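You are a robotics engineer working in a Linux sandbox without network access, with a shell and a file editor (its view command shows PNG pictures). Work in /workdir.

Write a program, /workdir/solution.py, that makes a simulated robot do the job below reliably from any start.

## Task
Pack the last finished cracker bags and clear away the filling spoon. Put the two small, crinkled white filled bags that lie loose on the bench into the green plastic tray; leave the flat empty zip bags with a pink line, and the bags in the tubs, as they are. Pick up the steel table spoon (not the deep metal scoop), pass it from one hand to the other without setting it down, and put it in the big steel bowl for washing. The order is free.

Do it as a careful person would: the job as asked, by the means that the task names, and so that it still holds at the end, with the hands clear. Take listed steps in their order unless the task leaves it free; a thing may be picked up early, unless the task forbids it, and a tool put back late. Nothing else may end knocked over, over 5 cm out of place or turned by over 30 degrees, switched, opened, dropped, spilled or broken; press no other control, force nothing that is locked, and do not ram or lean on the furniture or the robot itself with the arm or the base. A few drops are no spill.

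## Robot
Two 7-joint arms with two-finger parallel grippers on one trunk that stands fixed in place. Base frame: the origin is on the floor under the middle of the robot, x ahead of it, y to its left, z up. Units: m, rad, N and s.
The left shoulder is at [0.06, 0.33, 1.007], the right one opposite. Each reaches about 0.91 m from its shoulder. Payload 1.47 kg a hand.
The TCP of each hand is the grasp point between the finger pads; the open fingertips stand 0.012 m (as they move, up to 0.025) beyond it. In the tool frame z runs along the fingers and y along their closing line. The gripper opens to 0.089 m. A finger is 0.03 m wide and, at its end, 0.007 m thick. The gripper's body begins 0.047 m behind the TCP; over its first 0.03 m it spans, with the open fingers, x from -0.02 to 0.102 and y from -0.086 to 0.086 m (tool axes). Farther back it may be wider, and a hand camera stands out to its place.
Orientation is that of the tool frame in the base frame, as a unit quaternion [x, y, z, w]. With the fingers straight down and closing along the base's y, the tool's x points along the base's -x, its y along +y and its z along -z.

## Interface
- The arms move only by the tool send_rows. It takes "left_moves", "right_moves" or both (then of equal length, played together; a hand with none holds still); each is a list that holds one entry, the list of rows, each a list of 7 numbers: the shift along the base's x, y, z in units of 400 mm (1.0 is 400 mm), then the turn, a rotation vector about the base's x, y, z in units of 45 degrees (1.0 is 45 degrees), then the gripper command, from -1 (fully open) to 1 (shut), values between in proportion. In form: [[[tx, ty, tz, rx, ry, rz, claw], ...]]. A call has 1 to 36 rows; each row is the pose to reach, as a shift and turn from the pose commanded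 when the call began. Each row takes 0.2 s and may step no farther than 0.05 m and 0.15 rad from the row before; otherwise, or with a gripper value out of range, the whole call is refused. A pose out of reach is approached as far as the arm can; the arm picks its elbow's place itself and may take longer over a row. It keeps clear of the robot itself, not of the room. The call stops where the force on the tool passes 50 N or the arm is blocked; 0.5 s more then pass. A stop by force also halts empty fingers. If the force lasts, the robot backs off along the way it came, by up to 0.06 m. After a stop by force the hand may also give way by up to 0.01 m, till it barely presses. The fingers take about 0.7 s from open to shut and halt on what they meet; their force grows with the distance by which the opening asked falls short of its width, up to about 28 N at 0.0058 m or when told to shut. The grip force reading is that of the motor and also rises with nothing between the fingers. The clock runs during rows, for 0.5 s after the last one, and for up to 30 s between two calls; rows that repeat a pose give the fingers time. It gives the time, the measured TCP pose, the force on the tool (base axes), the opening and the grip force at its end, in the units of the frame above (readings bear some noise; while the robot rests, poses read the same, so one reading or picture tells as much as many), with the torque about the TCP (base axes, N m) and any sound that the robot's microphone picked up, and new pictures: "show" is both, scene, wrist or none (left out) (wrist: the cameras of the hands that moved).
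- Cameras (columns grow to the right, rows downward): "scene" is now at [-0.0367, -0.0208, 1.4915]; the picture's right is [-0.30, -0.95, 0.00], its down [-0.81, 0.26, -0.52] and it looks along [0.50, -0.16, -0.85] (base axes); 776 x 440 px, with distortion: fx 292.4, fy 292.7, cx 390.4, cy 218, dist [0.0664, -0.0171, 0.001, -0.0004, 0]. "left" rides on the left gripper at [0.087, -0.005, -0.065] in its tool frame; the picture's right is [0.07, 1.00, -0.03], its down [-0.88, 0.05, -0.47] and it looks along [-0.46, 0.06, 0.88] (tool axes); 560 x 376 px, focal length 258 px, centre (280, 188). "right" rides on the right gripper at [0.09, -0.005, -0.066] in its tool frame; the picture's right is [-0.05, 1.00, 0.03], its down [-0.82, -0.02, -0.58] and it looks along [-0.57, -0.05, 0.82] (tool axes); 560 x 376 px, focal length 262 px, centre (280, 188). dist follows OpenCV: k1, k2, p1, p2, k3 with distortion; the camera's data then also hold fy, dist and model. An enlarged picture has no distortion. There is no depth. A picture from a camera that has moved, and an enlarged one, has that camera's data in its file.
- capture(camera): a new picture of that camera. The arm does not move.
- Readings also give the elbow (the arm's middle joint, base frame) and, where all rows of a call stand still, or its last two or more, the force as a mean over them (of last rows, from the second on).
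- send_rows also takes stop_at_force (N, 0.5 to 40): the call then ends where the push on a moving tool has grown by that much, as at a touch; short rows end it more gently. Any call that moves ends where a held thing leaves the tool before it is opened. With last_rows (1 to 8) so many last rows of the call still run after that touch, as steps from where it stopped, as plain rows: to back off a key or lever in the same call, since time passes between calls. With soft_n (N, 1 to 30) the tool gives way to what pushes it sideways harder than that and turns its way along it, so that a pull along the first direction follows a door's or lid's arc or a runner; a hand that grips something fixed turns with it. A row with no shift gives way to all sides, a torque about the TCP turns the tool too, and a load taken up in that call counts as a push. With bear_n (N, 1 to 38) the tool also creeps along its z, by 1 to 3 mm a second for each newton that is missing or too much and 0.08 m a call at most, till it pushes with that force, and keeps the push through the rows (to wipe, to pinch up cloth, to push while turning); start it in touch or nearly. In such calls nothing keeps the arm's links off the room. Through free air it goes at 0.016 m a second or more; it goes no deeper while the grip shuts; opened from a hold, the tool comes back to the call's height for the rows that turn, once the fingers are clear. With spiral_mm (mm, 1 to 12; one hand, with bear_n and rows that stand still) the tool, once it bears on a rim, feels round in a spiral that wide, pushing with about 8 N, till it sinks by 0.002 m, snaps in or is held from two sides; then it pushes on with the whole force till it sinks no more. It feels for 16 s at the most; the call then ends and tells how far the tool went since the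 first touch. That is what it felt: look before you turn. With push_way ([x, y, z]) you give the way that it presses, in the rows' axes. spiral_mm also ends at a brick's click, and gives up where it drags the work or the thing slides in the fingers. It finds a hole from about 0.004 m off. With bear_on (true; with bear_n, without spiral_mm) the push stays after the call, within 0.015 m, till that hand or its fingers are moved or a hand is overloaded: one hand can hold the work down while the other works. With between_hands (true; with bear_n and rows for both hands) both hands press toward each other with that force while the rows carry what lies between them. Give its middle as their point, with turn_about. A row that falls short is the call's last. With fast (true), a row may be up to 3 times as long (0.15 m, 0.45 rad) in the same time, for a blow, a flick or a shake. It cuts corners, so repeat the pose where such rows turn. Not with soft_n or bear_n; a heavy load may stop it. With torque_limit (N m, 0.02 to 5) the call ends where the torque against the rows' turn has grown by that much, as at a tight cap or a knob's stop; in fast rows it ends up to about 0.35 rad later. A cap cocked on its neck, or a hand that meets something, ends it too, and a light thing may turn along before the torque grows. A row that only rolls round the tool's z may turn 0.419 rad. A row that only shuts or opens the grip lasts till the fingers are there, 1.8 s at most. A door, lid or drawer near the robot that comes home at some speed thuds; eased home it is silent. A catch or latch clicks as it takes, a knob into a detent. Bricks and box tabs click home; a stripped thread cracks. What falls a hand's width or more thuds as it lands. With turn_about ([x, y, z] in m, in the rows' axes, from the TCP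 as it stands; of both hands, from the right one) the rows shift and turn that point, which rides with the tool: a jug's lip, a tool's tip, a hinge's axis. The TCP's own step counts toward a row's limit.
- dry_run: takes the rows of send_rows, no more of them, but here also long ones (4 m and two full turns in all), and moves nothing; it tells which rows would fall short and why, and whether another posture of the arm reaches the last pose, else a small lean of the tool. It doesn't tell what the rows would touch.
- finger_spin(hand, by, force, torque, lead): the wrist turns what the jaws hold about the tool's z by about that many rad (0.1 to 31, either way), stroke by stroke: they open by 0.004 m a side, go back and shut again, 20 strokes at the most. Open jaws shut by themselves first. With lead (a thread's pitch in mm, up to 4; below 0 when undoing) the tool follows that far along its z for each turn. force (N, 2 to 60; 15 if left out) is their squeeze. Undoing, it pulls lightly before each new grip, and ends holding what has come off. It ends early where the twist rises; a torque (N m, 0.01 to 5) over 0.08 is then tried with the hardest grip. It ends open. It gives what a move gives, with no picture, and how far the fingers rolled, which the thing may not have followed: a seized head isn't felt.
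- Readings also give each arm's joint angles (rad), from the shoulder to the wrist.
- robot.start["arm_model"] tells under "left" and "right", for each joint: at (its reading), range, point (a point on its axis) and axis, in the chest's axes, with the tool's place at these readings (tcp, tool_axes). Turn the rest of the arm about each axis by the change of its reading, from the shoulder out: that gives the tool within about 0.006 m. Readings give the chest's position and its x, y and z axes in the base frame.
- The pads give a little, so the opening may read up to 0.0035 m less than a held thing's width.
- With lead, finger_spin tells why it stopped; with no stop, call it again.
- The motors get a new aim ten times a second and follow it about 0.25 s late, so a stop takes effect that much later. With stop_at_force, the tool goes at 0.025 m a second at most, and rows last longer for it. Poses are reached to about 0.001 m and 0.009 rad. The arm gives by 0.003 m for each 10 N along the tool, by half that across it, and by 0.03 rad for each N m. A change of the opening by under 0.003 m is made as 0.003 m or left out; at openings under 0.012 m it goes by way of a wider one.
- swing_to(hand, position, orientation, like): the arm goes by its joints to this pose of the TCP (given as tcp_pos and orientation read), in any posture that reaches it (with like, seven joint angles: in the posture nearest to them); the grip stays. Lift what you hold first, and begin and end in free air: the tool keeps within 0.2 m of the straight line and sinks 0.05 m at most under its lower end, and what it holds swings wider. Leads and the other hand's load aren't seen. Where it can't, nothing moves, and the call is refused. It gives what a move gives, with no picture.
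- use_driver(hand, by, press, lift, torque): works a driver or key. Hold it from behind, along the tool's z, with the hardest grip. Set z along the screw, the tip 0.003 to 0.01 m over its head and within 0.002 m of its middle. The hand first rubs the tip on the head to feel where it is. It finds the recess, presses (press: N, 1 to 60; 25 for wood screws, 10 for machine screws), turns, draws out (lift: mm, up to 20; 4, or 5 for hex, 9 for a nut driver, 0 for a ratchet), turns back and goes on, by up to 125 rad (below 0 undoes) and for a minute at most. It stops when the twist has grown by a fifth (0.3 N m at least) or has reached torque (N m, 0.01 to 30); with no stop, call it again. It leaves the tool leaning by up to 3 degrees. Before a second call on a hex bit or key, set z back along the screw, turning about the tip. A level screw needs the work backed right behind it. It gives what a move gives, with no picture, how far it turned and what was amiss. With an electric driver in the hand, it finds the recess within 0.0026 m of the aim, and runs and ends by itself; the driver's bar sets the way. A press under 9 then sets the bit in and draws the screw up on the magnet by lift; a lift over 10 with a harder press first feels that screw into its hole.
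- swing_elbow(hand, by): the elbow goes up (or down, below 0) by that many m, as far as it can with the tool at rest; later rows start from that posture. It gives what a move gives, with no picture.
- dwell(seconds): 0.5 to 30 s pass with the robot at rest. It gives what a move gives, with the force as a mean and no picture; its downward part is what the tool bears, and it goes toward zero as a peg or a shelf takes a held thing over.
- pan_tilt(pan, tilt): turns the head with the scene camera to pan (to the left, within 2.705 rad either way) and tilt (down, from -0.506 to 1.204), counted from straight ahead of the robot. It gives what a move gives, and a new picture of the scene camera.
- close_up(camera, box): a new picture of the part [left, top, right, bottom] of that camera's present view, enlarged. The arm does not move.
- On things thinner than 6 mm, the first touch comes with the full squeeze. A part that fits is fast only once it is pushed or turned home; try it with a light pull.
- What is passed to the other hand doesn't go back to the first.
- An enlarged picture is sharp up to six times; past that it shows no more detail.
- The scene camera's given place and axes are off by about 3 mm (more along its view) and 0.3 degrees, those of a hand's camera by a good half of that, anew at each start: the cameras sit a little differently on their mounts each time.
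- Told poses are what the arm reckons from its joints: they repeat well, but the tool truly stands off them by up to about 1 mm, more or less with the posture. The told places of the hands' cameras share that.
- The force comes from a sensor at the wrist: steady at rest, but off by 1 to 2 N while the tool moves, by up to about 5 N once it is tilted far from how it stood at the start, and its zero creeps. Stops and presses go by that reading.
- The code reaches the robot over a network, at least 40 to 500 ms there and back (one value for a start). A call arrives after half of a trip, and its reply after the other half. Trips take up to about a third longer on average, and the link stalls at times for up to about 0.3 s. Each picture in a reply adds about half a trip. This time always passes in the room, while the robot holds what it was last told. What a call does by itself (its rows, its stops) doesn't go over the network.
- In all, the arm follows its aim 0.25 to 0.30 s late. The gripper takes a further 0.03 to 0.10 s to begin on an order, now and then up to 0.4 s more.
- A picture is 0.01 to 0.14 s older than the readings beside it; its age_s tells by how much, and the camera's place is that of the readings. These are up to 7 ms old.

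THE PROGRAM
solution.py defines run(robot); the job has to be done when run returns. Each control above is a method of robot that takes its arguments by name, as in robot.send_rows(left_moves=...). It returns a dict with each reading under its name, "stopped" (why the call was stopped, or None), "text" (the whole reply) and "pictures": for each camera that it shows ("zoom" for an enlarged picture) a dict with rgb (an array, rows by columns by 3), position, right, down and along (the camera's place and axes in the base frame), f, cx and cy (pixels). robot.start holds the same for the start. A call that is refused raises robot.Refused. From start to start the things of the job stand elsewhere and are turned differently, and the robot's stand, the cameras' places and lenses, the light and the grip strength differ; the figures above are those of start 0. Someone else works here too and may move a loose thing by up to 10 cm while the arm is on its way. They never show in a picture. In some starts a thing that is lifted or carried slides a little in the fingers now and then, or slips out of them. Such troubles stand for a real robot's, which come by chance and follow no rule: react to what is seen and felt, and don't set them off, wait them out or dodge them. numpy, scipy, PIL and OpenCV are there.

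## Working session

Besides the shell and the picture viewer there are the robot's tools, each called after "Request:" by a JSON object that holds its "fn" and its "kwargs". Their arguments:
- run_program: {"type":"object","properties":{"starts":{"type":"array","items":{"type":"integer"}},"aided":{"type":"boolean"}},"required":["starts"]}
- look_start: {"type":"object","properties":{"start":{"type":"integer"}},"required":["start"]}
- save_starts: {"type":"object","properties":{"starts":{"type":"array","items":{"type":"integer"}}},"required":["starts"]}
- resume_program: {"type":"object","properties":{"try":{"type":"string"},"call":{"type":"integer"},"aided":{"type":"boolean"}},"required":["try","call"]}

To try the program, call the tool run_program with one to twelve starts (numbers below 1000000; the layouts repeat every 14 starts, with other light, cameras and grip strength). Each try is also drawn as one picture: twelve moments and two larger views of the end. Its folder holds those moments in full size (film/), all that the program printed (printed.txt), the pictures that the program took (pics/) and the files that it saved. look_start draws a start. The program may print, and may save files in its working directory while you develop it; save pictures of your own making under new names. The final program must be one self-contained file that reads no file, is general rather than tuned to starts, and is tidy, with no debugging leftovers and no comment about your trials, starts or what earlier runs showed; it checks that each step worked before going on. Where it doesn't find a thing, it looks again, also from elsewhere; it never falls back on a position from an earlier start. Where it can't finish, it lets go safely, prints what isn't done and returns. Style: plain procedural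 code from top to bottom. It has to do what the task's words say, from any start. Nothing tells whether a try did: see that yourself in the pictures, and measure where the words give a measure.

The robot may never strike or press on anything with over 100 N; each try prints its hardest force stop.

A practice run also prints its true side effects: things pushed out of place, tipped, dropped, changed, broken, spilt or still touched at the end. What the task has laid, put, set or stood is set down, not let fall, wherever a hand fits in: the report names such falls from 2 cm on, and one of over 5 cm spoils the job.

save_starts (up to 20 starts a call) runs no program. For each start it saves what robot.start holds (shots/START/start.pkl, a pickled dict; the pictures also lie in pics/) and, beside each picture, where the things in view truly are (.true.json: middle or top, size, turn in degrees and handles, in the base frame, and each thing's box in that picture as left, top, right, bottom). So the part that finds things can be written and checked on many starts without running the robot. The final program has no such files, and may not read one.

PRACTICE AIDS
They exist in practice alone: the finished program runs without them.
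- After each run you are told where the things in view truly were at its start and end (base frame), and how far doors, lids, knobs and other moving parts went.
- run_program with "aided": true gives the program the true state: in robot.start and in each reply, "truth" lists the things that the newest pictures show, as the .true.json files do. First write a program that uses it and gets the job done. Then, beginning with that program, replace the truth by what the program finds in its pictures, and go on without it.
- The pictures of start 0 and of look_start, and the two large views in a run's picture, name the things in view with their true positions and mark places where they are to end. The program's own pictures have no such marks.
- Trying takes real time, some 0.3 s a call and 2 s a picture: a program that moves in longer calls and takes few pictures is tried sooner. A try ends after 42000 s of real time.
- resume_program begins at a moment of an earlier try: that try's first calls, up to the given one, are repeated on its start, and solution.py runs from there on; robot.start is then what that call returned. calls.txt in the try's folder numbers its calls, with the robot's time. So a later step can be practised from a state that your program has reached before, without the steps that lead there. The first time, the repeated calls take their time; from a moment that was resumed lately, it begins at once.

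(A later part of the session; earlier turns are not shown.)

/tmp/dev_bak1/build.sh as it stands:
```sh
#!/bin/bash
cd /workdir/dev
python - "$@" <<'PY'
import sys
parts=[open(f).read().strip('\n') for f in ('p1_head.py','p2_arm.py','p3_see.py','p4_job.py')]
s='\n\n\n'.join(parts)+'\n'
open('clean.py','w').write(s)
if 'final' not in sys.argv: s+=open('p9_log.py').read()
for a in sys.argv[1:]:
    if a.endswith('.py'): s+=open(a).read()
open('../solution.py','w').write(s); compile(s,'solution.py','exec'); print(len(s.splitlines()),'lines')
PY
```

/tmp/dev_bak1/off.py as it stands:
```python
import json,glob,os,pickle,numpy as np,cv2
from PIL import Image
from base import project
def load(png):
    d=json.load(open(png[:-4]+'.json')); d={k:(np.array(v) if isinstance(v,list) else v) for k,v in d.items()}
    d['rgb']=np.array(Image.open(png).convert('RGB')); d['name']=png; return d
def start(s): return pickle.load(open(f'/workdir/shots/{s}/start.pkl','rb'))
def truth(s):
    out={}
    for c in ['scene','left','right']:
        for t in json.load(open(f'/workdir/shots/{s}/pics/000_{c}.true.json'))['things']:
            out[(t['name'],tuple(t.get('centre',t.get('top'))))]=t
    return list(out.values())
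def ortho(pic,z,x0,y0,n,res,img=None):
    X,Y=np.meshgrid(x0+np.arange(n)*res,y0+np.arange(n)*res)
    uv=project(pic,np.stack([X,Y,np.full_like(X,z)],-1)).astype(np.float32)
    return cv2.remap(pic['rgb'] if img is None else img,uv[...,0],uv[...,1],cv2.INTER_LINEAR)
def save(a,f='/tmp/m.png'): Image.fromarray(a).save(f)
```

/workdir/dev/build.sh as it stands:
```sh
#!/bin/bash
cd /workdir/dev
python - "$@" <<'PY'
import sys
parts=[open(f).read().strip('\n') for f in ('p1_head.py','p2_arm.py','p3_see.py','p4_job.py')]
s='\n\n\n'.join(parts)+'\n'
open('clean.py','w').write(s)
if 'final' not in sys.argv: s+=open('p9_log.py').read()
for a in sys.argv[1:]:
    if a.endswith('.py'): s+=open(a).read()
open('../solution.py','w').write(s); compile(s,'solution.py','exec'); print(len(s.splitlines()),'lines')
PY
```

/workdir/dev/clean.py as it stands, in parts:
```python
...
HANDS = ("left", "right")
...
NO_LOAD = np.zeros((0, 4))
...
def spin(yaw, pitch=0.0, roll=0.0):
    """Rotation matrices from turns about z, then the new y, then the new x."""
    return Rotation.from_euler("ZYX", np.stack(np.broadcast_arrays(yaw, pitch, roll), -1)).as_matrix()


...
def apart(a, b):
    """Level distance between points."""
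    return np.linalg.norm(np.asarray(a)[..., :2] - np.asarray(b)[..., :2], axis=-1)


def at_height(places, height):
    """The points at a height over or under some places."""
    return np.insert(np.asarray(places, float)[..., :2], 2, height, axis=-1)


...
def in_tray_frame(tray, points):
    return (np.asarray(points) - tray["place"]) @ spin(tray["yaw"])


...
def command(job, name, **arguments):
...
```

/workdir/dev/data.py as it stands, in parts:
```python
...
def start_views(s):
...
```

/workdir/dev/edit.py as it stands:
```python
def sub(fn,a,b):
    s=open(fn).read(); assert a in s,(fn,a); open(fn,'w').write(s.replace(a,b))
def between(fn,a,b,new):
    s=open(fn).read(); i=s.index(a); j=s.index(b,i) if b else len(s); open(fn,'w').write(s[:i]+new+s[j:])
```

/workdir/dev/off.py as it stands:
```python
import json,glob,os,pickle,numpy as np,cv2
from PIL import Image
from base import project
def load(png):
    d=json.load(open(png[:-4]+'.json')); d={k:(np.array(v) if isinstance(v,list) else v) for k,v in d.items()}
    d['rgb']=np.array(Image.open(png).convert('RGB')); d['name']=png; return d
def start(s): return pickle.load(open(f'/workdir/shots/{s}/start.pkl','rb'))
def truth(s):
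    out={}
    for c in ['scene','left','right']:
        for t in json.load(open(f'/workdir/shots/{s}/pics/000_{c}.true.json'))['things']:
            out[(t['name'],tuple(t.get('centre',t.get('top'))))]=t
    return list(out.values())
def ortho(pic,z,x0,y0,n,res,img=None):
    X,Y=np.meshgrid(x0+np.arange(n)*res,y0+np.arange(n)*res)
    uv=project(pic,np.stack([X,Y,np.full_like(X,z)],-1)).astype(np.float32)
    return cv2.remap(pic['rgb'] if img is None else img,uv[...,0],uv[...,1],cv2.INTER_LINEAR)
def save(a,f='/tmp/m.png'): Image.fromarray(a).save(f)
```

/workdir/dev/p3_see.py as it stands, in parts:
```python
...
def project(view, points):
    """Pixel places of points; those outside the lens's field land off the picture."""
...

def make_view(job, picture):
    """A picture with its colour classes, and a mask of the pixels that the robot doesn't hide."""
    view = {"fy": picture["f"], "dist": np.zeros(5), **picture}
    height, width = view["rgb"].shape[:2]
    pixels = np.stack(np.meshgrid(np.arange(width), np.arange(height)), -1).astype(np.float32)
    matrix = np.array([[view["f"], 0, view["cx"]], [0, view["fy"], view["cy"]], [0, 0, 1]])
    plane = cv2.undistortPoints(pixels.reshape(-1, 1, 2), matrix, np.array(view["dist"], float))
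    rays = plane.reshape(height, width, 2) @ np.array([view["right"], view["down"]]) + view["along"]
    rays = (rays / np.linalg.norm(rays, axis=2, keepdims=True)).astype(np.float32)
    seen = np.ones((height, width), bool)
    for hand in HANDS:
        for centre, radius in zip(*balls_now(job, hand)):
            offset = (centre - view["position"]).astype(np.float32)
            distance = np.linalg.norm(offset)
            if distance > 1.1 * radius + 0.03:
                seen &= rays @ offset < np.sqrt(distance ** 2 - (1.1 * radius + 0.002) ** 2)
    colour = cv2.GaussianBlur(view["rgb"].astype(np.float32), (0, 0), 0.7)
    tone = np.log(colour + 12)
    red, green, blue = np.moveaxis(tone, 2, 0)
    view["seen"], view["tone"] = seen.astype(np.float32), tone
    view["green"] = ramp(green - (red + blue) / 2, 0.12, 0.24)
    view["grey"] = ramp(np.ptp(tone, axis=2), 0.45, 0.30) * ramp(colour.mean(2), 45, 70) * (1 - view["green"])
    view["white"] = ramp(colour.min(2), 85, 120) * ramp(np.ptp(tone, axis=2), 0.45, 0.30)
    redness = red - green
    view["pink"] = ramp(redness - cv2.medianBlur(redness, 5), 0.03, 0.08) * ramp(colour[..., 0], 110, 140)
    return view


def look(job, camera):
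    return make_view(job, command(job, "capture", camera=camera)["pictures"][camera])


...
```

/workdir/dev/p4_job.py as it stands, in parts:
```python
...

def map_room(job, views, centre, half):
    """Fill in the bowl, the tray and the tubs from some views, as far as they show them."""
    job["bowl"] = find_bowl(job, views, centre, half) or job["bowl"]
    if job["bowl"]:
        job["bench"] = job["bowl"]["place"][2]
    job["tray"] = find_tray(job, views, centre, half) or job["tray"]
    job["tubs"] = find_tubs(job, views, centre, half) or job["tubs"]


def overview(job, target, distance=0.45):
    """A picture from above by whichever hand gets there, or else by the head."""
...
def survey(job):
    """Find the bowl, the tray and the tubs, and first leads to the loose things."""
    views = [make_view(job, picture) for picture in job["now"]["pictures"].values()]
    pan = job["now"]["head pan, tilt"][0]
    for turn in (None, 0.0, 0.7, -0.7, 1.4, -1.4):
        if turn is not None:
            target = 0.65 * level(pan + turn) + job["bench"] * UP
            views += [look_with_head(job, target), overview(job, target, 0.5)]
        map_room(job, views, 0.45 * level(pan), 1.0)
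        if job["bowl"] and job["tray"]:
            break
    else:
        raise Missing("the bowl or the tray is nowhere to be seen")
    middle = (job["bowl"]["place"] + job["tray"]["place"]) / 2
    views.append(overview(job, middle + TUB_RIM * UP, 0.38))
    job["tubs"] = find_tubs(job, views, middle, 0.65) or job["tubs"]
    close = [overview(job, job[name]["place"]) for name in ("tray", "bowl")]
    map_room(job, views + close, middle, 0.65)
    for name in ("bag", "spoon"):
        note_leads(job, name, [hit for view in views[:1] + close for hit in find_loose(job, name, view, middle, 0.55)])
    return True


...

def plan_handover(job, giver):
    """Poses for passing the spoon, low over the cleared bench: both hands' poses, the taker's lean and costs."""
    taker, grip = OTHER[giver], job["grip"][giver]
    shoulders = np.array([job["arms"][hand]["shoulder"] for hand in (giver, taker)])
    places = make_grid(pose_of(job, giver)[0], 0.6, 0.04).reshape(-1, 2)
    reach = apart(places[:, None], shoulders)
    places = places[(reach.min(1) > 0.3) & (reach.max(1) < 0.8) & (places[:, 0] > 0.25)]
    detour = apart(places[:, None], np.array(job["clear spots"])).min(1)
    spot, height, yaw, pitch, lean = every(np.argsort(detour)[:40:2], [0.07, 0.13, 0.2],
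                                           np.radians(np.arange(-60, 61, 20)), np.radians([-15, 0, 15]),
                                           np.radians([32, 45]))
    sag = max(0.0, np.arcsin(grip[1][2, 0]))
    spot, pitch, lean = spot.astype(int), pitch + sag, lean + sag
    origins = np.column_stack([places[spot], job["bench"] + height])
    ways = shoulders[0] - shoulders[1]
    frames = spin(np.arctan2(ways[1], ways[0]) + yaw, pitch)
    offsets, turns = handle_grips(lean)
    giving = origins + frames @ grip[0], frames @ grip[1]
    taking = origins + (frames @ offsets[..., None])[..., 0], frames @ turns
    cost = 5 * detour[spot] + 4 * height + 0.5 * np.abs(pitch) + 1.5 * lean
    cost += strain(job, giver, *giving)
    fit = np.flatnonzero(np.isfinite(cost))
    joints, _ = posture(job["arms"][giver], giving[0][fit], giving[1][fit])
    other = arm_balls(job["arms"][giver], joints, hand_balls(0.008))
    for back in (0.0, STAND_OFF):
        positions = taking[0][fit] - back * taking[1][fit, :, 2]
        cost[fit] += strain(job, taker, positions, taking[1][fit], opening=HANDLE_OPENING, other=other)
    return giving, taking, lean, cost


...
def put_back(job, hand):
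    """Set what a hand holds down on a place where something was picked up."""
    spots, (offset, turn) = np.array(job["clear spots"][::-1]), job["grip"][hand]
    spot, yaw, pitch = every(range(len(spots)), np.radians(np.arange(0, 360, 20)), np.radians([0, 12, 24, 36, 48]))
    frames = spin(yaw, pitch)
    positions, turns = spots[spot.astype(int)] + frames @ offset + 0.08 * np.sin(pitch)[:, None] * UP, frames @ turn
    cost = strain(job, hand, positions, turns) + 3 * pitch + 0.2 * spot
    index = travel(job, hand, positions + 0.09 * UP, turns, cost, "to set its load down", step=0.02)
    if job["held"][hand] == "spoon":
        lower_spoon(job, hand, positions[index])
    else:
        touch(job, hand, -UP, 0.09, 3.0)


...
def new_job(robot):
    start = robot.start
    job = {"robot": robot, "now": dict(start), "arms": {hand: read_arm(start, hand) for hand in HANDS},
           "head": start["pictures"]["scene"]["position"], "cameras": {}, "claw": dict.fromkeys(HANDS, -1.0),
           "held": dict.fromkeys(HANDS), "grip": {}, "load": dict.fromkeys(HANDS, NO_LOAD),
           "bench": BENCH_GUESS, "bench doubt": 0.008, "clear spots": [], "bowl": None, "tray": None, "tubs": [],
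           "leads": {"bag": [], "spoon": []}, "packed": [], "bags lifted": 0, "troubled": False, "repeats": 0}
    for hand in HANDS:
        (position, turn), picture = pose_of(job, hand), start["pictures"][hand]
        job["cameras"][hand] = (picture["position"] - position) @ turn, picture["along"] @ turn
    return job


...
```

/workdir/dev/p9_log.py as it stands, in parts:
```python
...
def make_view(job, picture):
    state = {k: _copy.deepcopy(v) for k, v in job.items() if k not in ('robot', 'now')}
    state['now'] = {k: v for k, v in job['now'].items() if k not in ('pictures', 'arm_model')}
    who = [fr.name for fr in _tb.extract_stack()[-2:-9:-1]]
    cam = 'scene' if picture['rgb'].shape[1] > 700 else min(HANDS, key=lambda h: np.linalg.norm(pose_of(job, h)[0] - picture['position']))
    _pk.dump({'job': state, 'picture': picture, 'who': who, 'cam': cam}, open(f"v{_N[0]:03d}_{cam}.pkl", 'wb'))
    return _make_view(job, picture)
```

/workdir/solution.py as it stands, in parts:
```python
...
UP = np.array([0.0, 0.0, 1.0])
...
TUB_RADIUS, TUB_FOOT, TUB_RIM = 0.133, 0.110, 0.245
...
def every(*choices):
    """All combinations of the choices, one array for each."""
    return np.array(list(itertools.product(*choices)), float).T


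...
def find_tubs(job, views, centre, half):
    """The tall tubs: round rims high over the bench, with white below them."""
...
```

View /tmp/m.png

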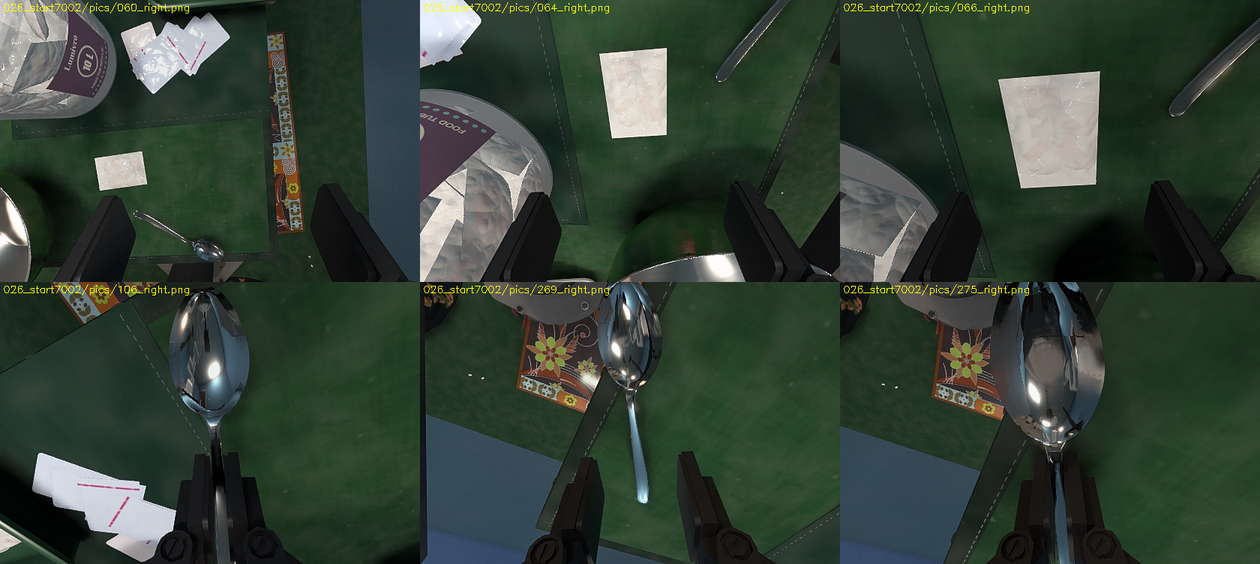

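```bash
cd /workdir/dev && export OMP_NUM_THREADS=1 OPENBLAS_NUM_THREADS=1; (python mock.py 0 1 2 3 4 5 6 > /tmp/a.txt 2>&1 & python mock.py 7 8 9 10 11 12 13 > /tmp/b.txt 2>&1; wait); cat /tmp/a.txt /tmp/b.txt > /tmp/old.txt; cat > t23.py <<'E'
from data import *
import re
ims=[]
H=[dict((int(a),eval(b)) for a,b in re.findall(r'start (\d+).*?handover.*? at (\[.*?\])',open(f).read(),re.S)) for f in sys.argv[1:]]
for s in range(14):
    d=[d for d in start_views(s) if d['cam']=='scene'][0]; v=make_view(d['job'],d['picture']); t=d['job']['tray']
    a,b=np.meshgrid(np.arange(-0.72,0.08,0.004),np.arange(0.5,-0.3,-0.004)); P=t['place']+np.dstack([a,b,0*a])@spin(t['yaw']).T
    im=(cv2.remap(v['rgb'],project(v,P),None,cv2.INTER_LINEAR)*1.5).clip(0,255).astype(np.uint8)
    for h,c in zip(H,((255,0,0),(255,255,0))):
        l=in_tray_frame(t,h[s]); cv2.circle(im,(int((l[0]+0.72)/0.004),int((0.5-l[1])/0.004)),5 if c[1]==0 else 3,c,-1)
    cv2.putText(im,str(s),(2,14),0,0.5,(255,255,0)); ims.append(im)
Image.fromarray(np.vstack([np.hstack(ims[:7]),np.hstack(ims[7:])])).save('/tmp/m.png')
E
for f in p3_see p4_job; do cp $f.py bak/${f}_026.py; done; python - <<'E'
from edit import *
sub('p3_see.py','''def make_view(job, picture):''','''def brighten(job, camera, picture):
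    """A picture, scaled up if the brightest whites that its camera has shown so far are dim."""
    peak = job["peaks"][camera] = max(job["peaks"].get(camera, 60), np.percentile(picture["rgb"].mean(2), 99.9))
    return {**picture, "rgb": picture["rgb"] * max(1.0, 240 / peak)}


def make_view(job, picture):''')
sub('p3_see.py','''    return make_view(job, command(job, "capture", camera=camera)["pictures"][camera])''',
'''    return make_view(job, brighten(job, camera, command(job, "capture", camera=camera)["pictures"][camera]))''')
sub('p4_job.py','''    views = [make_view(job, picture) for picture in job["now"]["pictures"].values()]''',
'''    views = [make_view(job, brighten(job, camera, picture)) for camera, picture in job["now"]["pictures"].items()]''')
sub('p4_job.py','''           "head": start["pictures"]["scene"]["position"], "cameras": {}, "claw": dict.fromkeys(HANDS, -1.0),
           "held": dict.fromkeys(HANDS), "grip": {}, "load": dict.fromkeys(HANDS, NO_LOAD),
''','''           "head": start["pictures"]["scene"]["position"], "cameras": {}, "peaks": {}, "grip": {},
           "claw": dict.fromkeys(HANDS, -1.0), "held": dict.fromkeys(HANDS), "load": dict.fromkeys(HANDS, NO_LOAD),
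''')
sub('p4_job.py','''    detour = apart(places[:, None], np.array(job["clear spots"])).min(1)
''','''    detour = apart(places, cleared_middle(job))
''')
sub('p4_job.py','''def plan_handover(job, giver):''','''def cleared_middle(job):
    """A place amid those where things were picked up, well in from the bench's edge."""
    inland = (job["bowl"]["place"] + job["tray"]["place"]) / 2
    return 0.8 * np.mean(job["clear spots"], 0) + 0.2 * at_height(inland, job["bench"])


def plan_handover(job, giver):''')
E
./build.sh final; (python mock.py 0 1 2 3 4 5 6 > /tmp/a.txt 2>&1 & python mock.py 7 8 9 10 11 12 13 > /tmp/b.txt 2>&1; wait); cat /tmp/a.txt /tmp/b.txt > /tmp/new.txt; grep -E "Error|Trouble|Not done" /tmp/new.txt; paste <(grep handover /tmp/old.txt | cut -c18-80) <(grep handover /tmp/new.txt | cut -c18-80); python t23.py /tmp/old.txt /tmp/new.txt
```

```text
1416 lines
KeyError: 'rgb'
KeyError: 'rgb'
KeyError: 'rgb'
KeyError: 'rgb'
KeyError: 'rgb'
KeyError: 'rgb'
KeyError: 'rgb'
KeyError: 'rgb'
KeyError: 'rgb'
KeyError: 'rgb'
KeyError: 'rgb'
KeyError: 'rgb'
KeyError: 'rgb'
KeyError: 'rgb'
n 718 cost 1.53 at [0.436, -0.194, 0.817] h 0.094 lean 32 giver	
n 1396 cost 1.4 at [0.421, -0.026, 0.813] h 0.097 lean 32 giver	
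n 896 cost 1.64 at [0.518, -0.162, 0.808] h 0.094 lean 32 giver	
n 917 cost 1.41 at [0.357, -0.279, 0.824] h 0.097 lean 32 giver	
n 760 cost 1.58 at [0.407, -0.112, 0.82] h 0.097 lean 32 giver 	
n 953 cost 1.42 at [0.397, -0.136, 0.813] h 0.097 lean 32 giver	
n 1239 cost 1.47 at [0.407, -0.229, 0.808] h 0.097 lean 32 give	
n 1223 cost 1.35 at [0.452, -0.001, 0.808] h 0.097 lean 32 give	
n 1331 cost 1.37 at [0.343, 0.011, 0.822] h 0.097 lean 32 giver	
n 623 cost 1.56 at [0.402, -0.21, 0.805] h 0.094 lean 32 giver 	
 691 cost 3.31 at [0.378, 0.322, 0.826] h 0.097 lean 32 giver z	
 1651 cost 2.04 at [0.409, 0.383, 0.827] h 0.097 lean 32 giver 	
n 712 cost 1.52 at [0.334, -0.153, 0.81] h 0.097 lean 32 giver 	
n 898 cost 1.31 at [0.513, 0.055, 0.81] h 0.097 lean 32 giver z	Traceback (most recent call last):
  File "/workdir/dev/t23.py", line 10, in <module>
    l=in_tray_frame(t,h[s]); cv2.circle(im,(int((l[0]+0.72)/0.004),int((0.5-l[1])/0.004)),5 if c[1]==0 else 3,c,-1)
                      ~^^^
KeyError: 0
```

View /tmp/m.png

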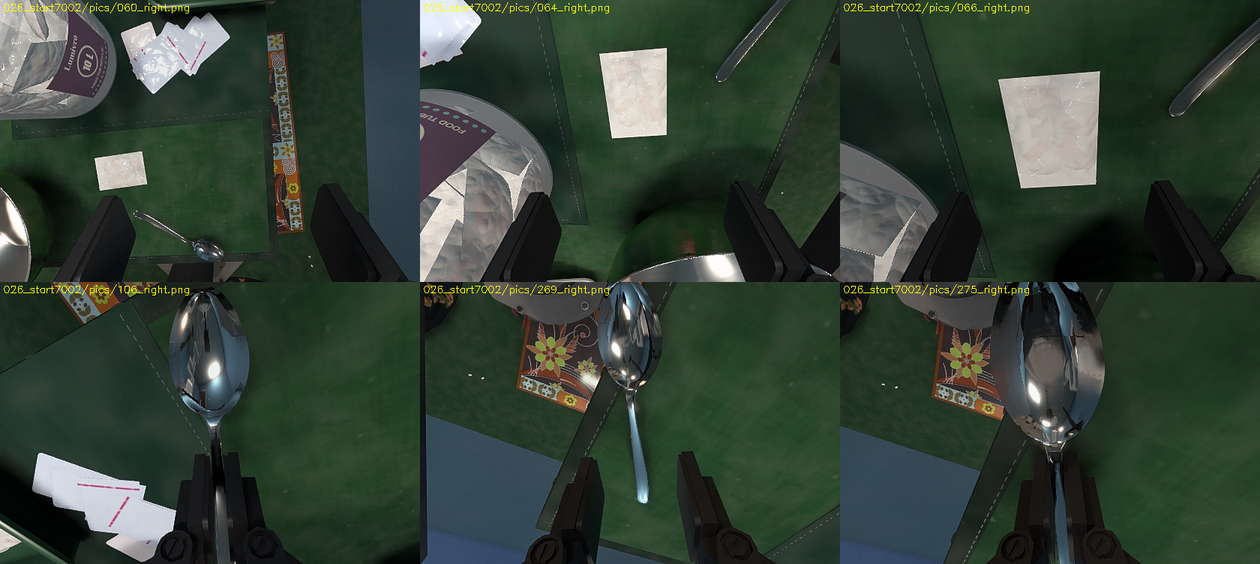

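```bash
cd /workdir/dev && export OMP_NUM_THREADS=1 OPENBLAS_NUM_THREADS=1; grep -n "make_view" mock.py | cut -c1-160; sed -i '0,/^\(def make_view\|make_view\)/s//brighten = lambda job, camera, picture: picture\n\1/' mock.py; grep -c brighten mock.py; cat > mockall.sh <<'E'
export OMP_NUM_THREADS=1 OPENBLAS_NUM_THREADS=1
(python mock.py 0 1 2 3 4 5 6 > /tmp/a.txt 2>&1 & python mock.py 7 8 9 10 11 12 13 > /tmp/b.txt 2>&1; wait); cat /tmp/a.txt /tmp/b.txt > /tmp/new.txt; grep -E "Error|Trouble|Not done" /tmp/new.txt | sort | uniq -c; grep handover /tmp/new.txt | cut -c18-120; python t23.py /tmp/old.txt /tmp/new.txt
E
bash mockall.sh
```

```text
37:def make_view(job,p): return {'a':1}
87:    sys.argv.remove('-l'); _mv=make_view; exec(open('p9_log.py').read()); make_view=_mv
1
n 522 cost 1.96 at [0.481, -0.073, 0.877] h 0.154 lean 32 giver z [-0.09, 0.24, -0.97] taker z [0.1, -0
n 1148 cost 1.66 at [0.588, -0.032, 0.81] h 0.094 lean 32 giver z [-0.09, 0.24, -0.97] taker z [0.1, -0
n 673 cost 1.82 at [0.523, -0.081, 0.808] h 0.094 lean 32 giver z [-0.09, 0.24, -0.97] taker z [0.1, -0
n 768 cost 1.66 at [0.453, -0.199, 0.821] h 0.094 lean 32 giver z [-0.22, 0.13, -0.97] taker z [0.25, -
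n 702 cost 1.87 at [0.492, -0.041, 0.877] h 0.154 lean 32 giver z [-0.0, 0.26, -0.97] taker z [0.0, -0.
n 706 cost 1.89 at [0.485, -0.062, 0.87] h 0.154 lean 32 giver z [-0.09, 0.24, -0.97] taker z [0.1, -0.
n 1090 cost 1.65 at [0.49, -0.196, 0.805] h 0.094 lean 32 giver z [-0.0, 0.26, -0.97] taker z [0.0, -0.
n 1216 cost 1.62 at [0.577, -0.007, 0.805] h 0.094 lean 32 giver z [-0.09, 0.24, -0.97] taker z [0.1, -
n 1398 cost 1.65 at [0.51, -0.04, 0.819] h 0.094 lean 32 giver z [-0.0, 0.26, -0.97] taker z [0.0, -0.2
n 456 cost 1.89 at [0.495, -0.122, 0.805] h 0.094 lean 32 giver z [-0.22, 0.13, -0.97] taker z [0.25, -
 635 cost 3.51 at [0.381, 0.403, 0.886] h 0.157 lean 32 giver z [0.0, 0.0, -1.0] taker z [-0.18, 0.5, -
 1572 cost 2.2 at [0.409, 0.383, 0.827] h 0.097 lean 32 giver z [0.0, 0.0, -1.0] taker z [-0.18, 0.5, -
n 713 cost 2.04 at [0.457, -0.12, 0.807] h 0.094 lean 32 giver z [-0.0, 0.26, -0.97] taker z [0.0, -0.2
n 711 cost 1.49 at [0.678, 0.015, 0.81] h 0.097 lean 32 giver z [-0.0, -0.0, -1.0] taker z [0.18, -0.5,
```

View /tmp/m.png

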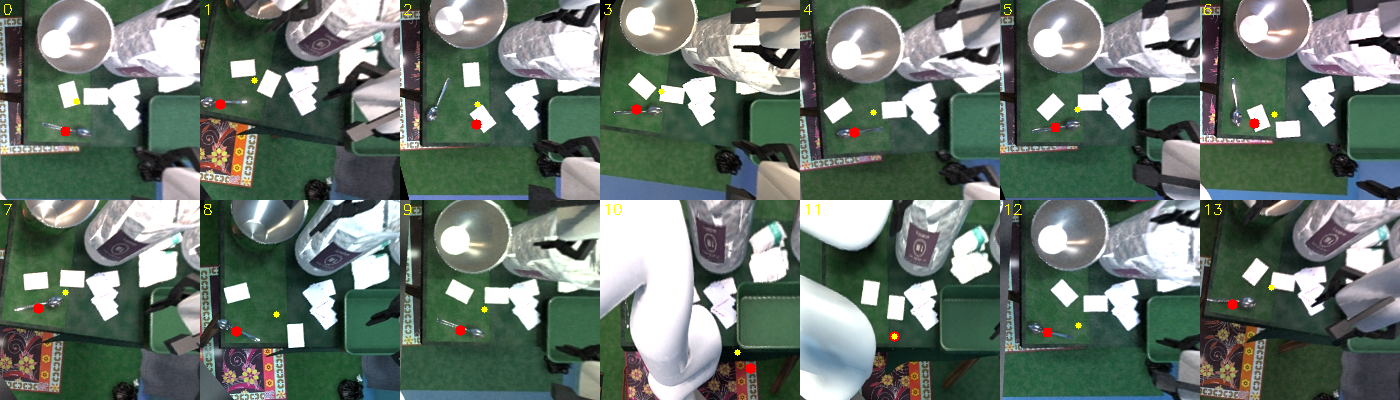

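```bash
cd /workdir/dev && export OMP_NUM_THREADS=1 OPENBLAS_NUM_THREADS=1; python - <<'E'
from edit import *
between('p4_job.py','def cleared_middle(job):','def plan_handover(job, giver):','')
sub('p4_job.py','''    detour = apart(places, cleared_middle(job))
''','''    spots = np.array(job["clear spots"])
    detour = (apart(places, spots.mean(0)) + 0.5 * apart(places[:, None], spots).min(1)) / 1.5
''')
sub('p4_job.py','''low over the cleared bench: both hands' poses, the taker's lean and costs.''','''low over the cleared area's middle: both hands' poses, the taker's lean, costs.''')
sub('p4_job.py','''    """Set what a hand holds down on a place where something was picked up."""
    spots, (offset, turn) = np.array(job["clear spots"][::-1]), job["grip"][hand]
''','''    """Set a hand's load down where something was picked up; the long spoon rather amid those places."""
    spots, (offset, turn) = np.array(job["clear spots"][::-1]), job["grip"][hand]
    if job["held"][hand] == "spoon":
        spots = np.vstack([spots.mean(0), spots])
''')
sub('p4_job.py','''    views.append(overview(job, middle + TUB_RIM * UP, 0.38))
    job["tubs"] = find_tubs(job, views, middle, 0.65) or job["tubs"]
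''','''    for place in (middle, (middle + job["tray"]["place"]) / 2, (middle + job["bowl"]["place"]) / 2):
        views.append(overview(job, place + TUB_RIM * UP, 0.38))
        note_tubs(job, find_tubs(job, views, middle, 0.65))
        if len(job["tubs"]) > 1:
            break
''')
sub('p4_job.py','''    job["tubs"] = find_tubs(job, views, centre, half) or job["tubs"]
''','''    note_tubs(job, find_tubs(job, views, centre, half))
''')
sub('p4_job.py','''def map_room(job, views, centre, half):''','''def note_tubs(job, found):
    """Take over newly found tubs; unless two were found, those seen earlier are kept clear of as well."""
    earlier = [tub for tub in job["tubs"] if all(apart(tub["place"], new["place"]) > 0.2 for new in found)]
    job["tubs"] = found if len(found) > 1 else found + earlier


def map_room(job, views, centre, half):''')
E
./build.sh final; awk 'length>120{print FILENAME": "FNR": "length}' ../solution.py; bash mockall.sh | cut -c1-70; grep -h "find_tubs" ../runs/02[0-3]*/log.txt | awk -F"'place'" '{print NF-1}' | paste - - - | sort | uniq -c
```

```text
1422 lines
n 505 cost 1.87 at [0.489, -0.106, 0.817] h 0.094 lean 32 giver z [-0.
n 1470 cost 1.55 at [0.543, -0.027, 0.813] h 0.097 lean 32 giver z [-0
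n 1060 cost 1.8 at [0.478, -0.122, 0.808] h 0.094 lean 32 giver z [-0.
n 905 cost 1.64 at [0.357, -0.279, 0.824] h 0.097 lean 32 giver z [-0.
n 953 cost 1.78 at [0.407, -0.112, 0.82] h 0.097 lean 32 giver z [-0.0
n 1055 cost 1.64 at [0.397, -0.136, 0.813] h 0.097 lean 32 giver z [-0
n 1203 cost 1.72 at [0.407, -0.189, 0.868] h 0.157 lean 32 giver z [-0
n 1202 cost 1.63 at [0.452, 0.039, 0.808] h 0.097 lean 32 giver z [-0.
n 1487 cost 1.6 at [0.43, 0.007, 0.822] h 0.097 lean 32 giver z [-0.0,
n 602 cost 1.9 at [0.402, -0.21, 0.805] h 0.094 lean 32 giver z [-0.0,
 542 cost 3.52 at [0.378, 0.322, 0.826] h 0.097 lean 32 giver z [0.0, 
 1583 cost 2.15 at [0.409, 0.383, 0.827] h 0.097 lean 32 giver z [0.0,
n 783 cost 1.92 at [0.334, -0.153, 0.81] h 0.097 lean 32 giver z [-0.0
n 889 cost 1.53 at [0.638, 0.055, 0.81] h 0.097 lean 32 giver z [-0.0,
     41 2	2	2
```

View /tmp/m.png

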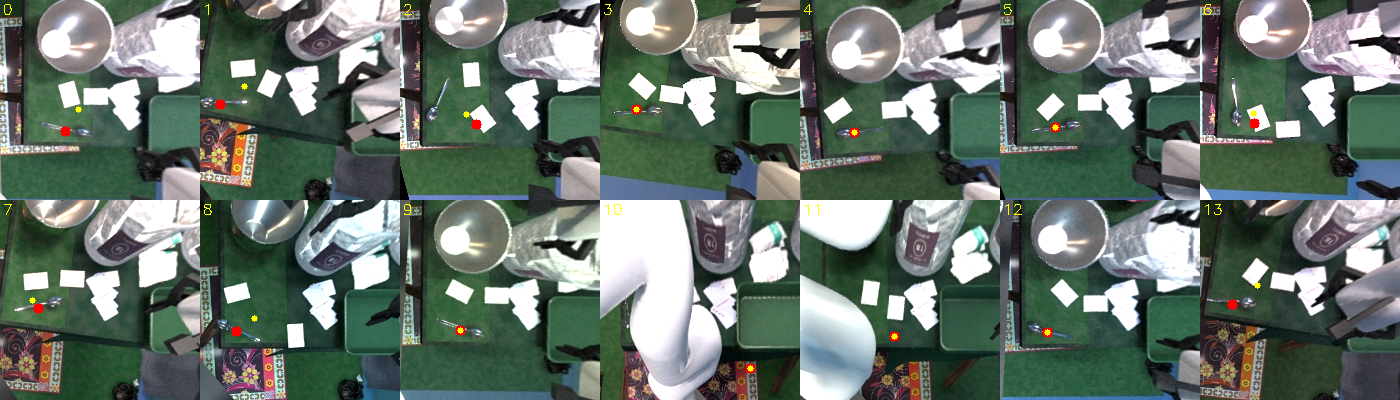

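```bash
cd /workdir/dev && export OMP_NUM_THREADS=1 OPENBLAS_NUM_THREADS=1; python - <<'E'
from edit import *
sub('p4_job.py','''    spots = np.array(job["clear spots"])
    detour = (apart(places, spots.mean(0)) + 0.5 * apart(places[:, None], spots).min(1)) / 1.5
    spot, height, yaw, pitch, lean = every(np.argsort(detour)[:40:2], [0.07, 0.13, 0.2],
''','''    detour = apart(places, np.mean(job["clear spots"], 0))
    nearest = np.argsort(detour)
    spot, height, yaw, pitch, lean = every([*nearest[:12], *nearest[12:44:2]], [0.07, 0.13, 0.2],
''')
sub('p4_job.py','cost = 5 * detour[spot] + 4 * height','cost = 5 * detour[spot] + 6 * height')
E
./build.sh final; awk 'length>120{print FILENAME": "FNR": "length}' ../solution.py; bash mockall.sh | cut -c1-62 | paste - <(grep handover /tmp/new.txt | awk '{print $NF}')
```

```text
1422 lines
n 871 cost 1.91 at [0.489, -0.106, 0.817] h 0.094 lean 32 give	0.7s
n 2070 cost 1.59 at [0.543, -0.027, 0.813] h 0.097 lean 32 giv	0.8s
n 1451 cost 1.78 at [0.478, -0.082, 0.808] h 0.094 lean 32 giv	0.8s
n 1443 cost 1.67 at [0.397, -0.239, 0.824] h 0.097 lean 32 giv	0.8s
n 1441 cost 1.95 at [0.449, -0.114, 0.82] h 0.097 lean 32 give	0.8s
n 1740 cost 1.9 at [0.397, -0.136, 0.813] h 0.097 lean 32 give	0.8s
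n 1802 cost 1.64 at [0.407, -0.229, 0.808] h 0.097 lean 32 giv	0.9s
n 1825 cost 1.7 at [0.492, -0.001, 0.808] h 0.097 lean 32 give	0.7s
n 2095 cost 1.64 at [0.43, 0.007, 0.822] h 0.097 lean 32 giver	0.8s
n 1104 cost 1.97 at [0.455, -0.122, 0.805] h 0.094 lean 32 giv	0.7s
 1057 cost 3.76 at [0.378, 0.322, 0.826] h 0.097 lean 32 giver	0.4s
 2302 cost 2.34 at [0.409, 0.383, 0.827] h 0.097 lean 32 giver	0.7s
n 1049 cost 2.14 at [0.417, -0.12, 0.807] h 0.094 lean 32 give	0.7s
n 1382 cost 1.62 at [0.638, 0.055, 0.81] h 0.097 lean 32 giver	0.5s
```

View /tmp/m.png

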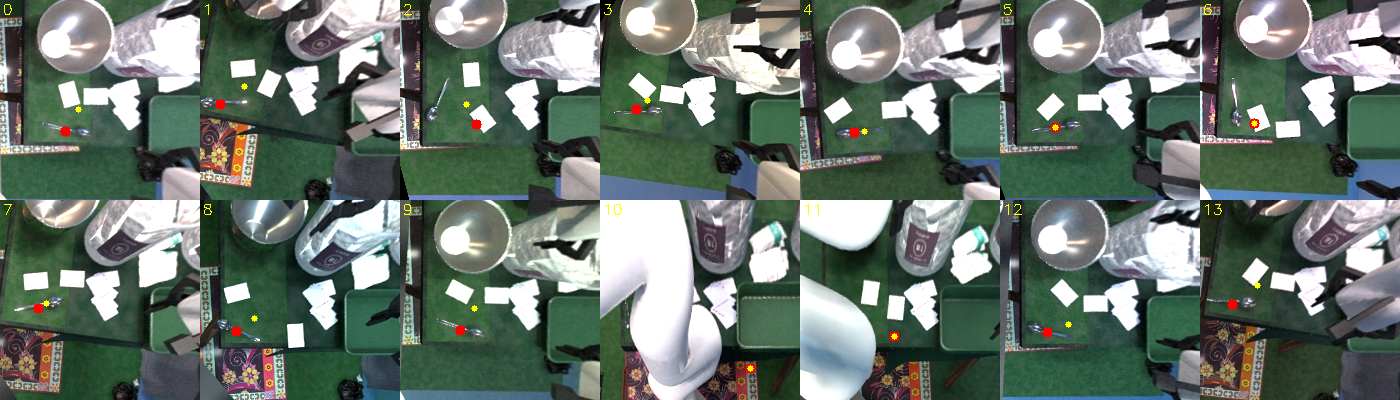

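```bash
cd /workdir/dev && python - <<'E'
from edit import *
sub('p9_log.py',"'picture': picture, 'who'","'picture': {**picture, 'rgb': np.clip(picture['rgb'], 0, 255).round().astype(np.uint8)}, 'who'")
E
./build.sh; df -h /workdir | tail -1
```

```text
1484 lines
/dev/vda        252G  5.8G   76G   8% /
```

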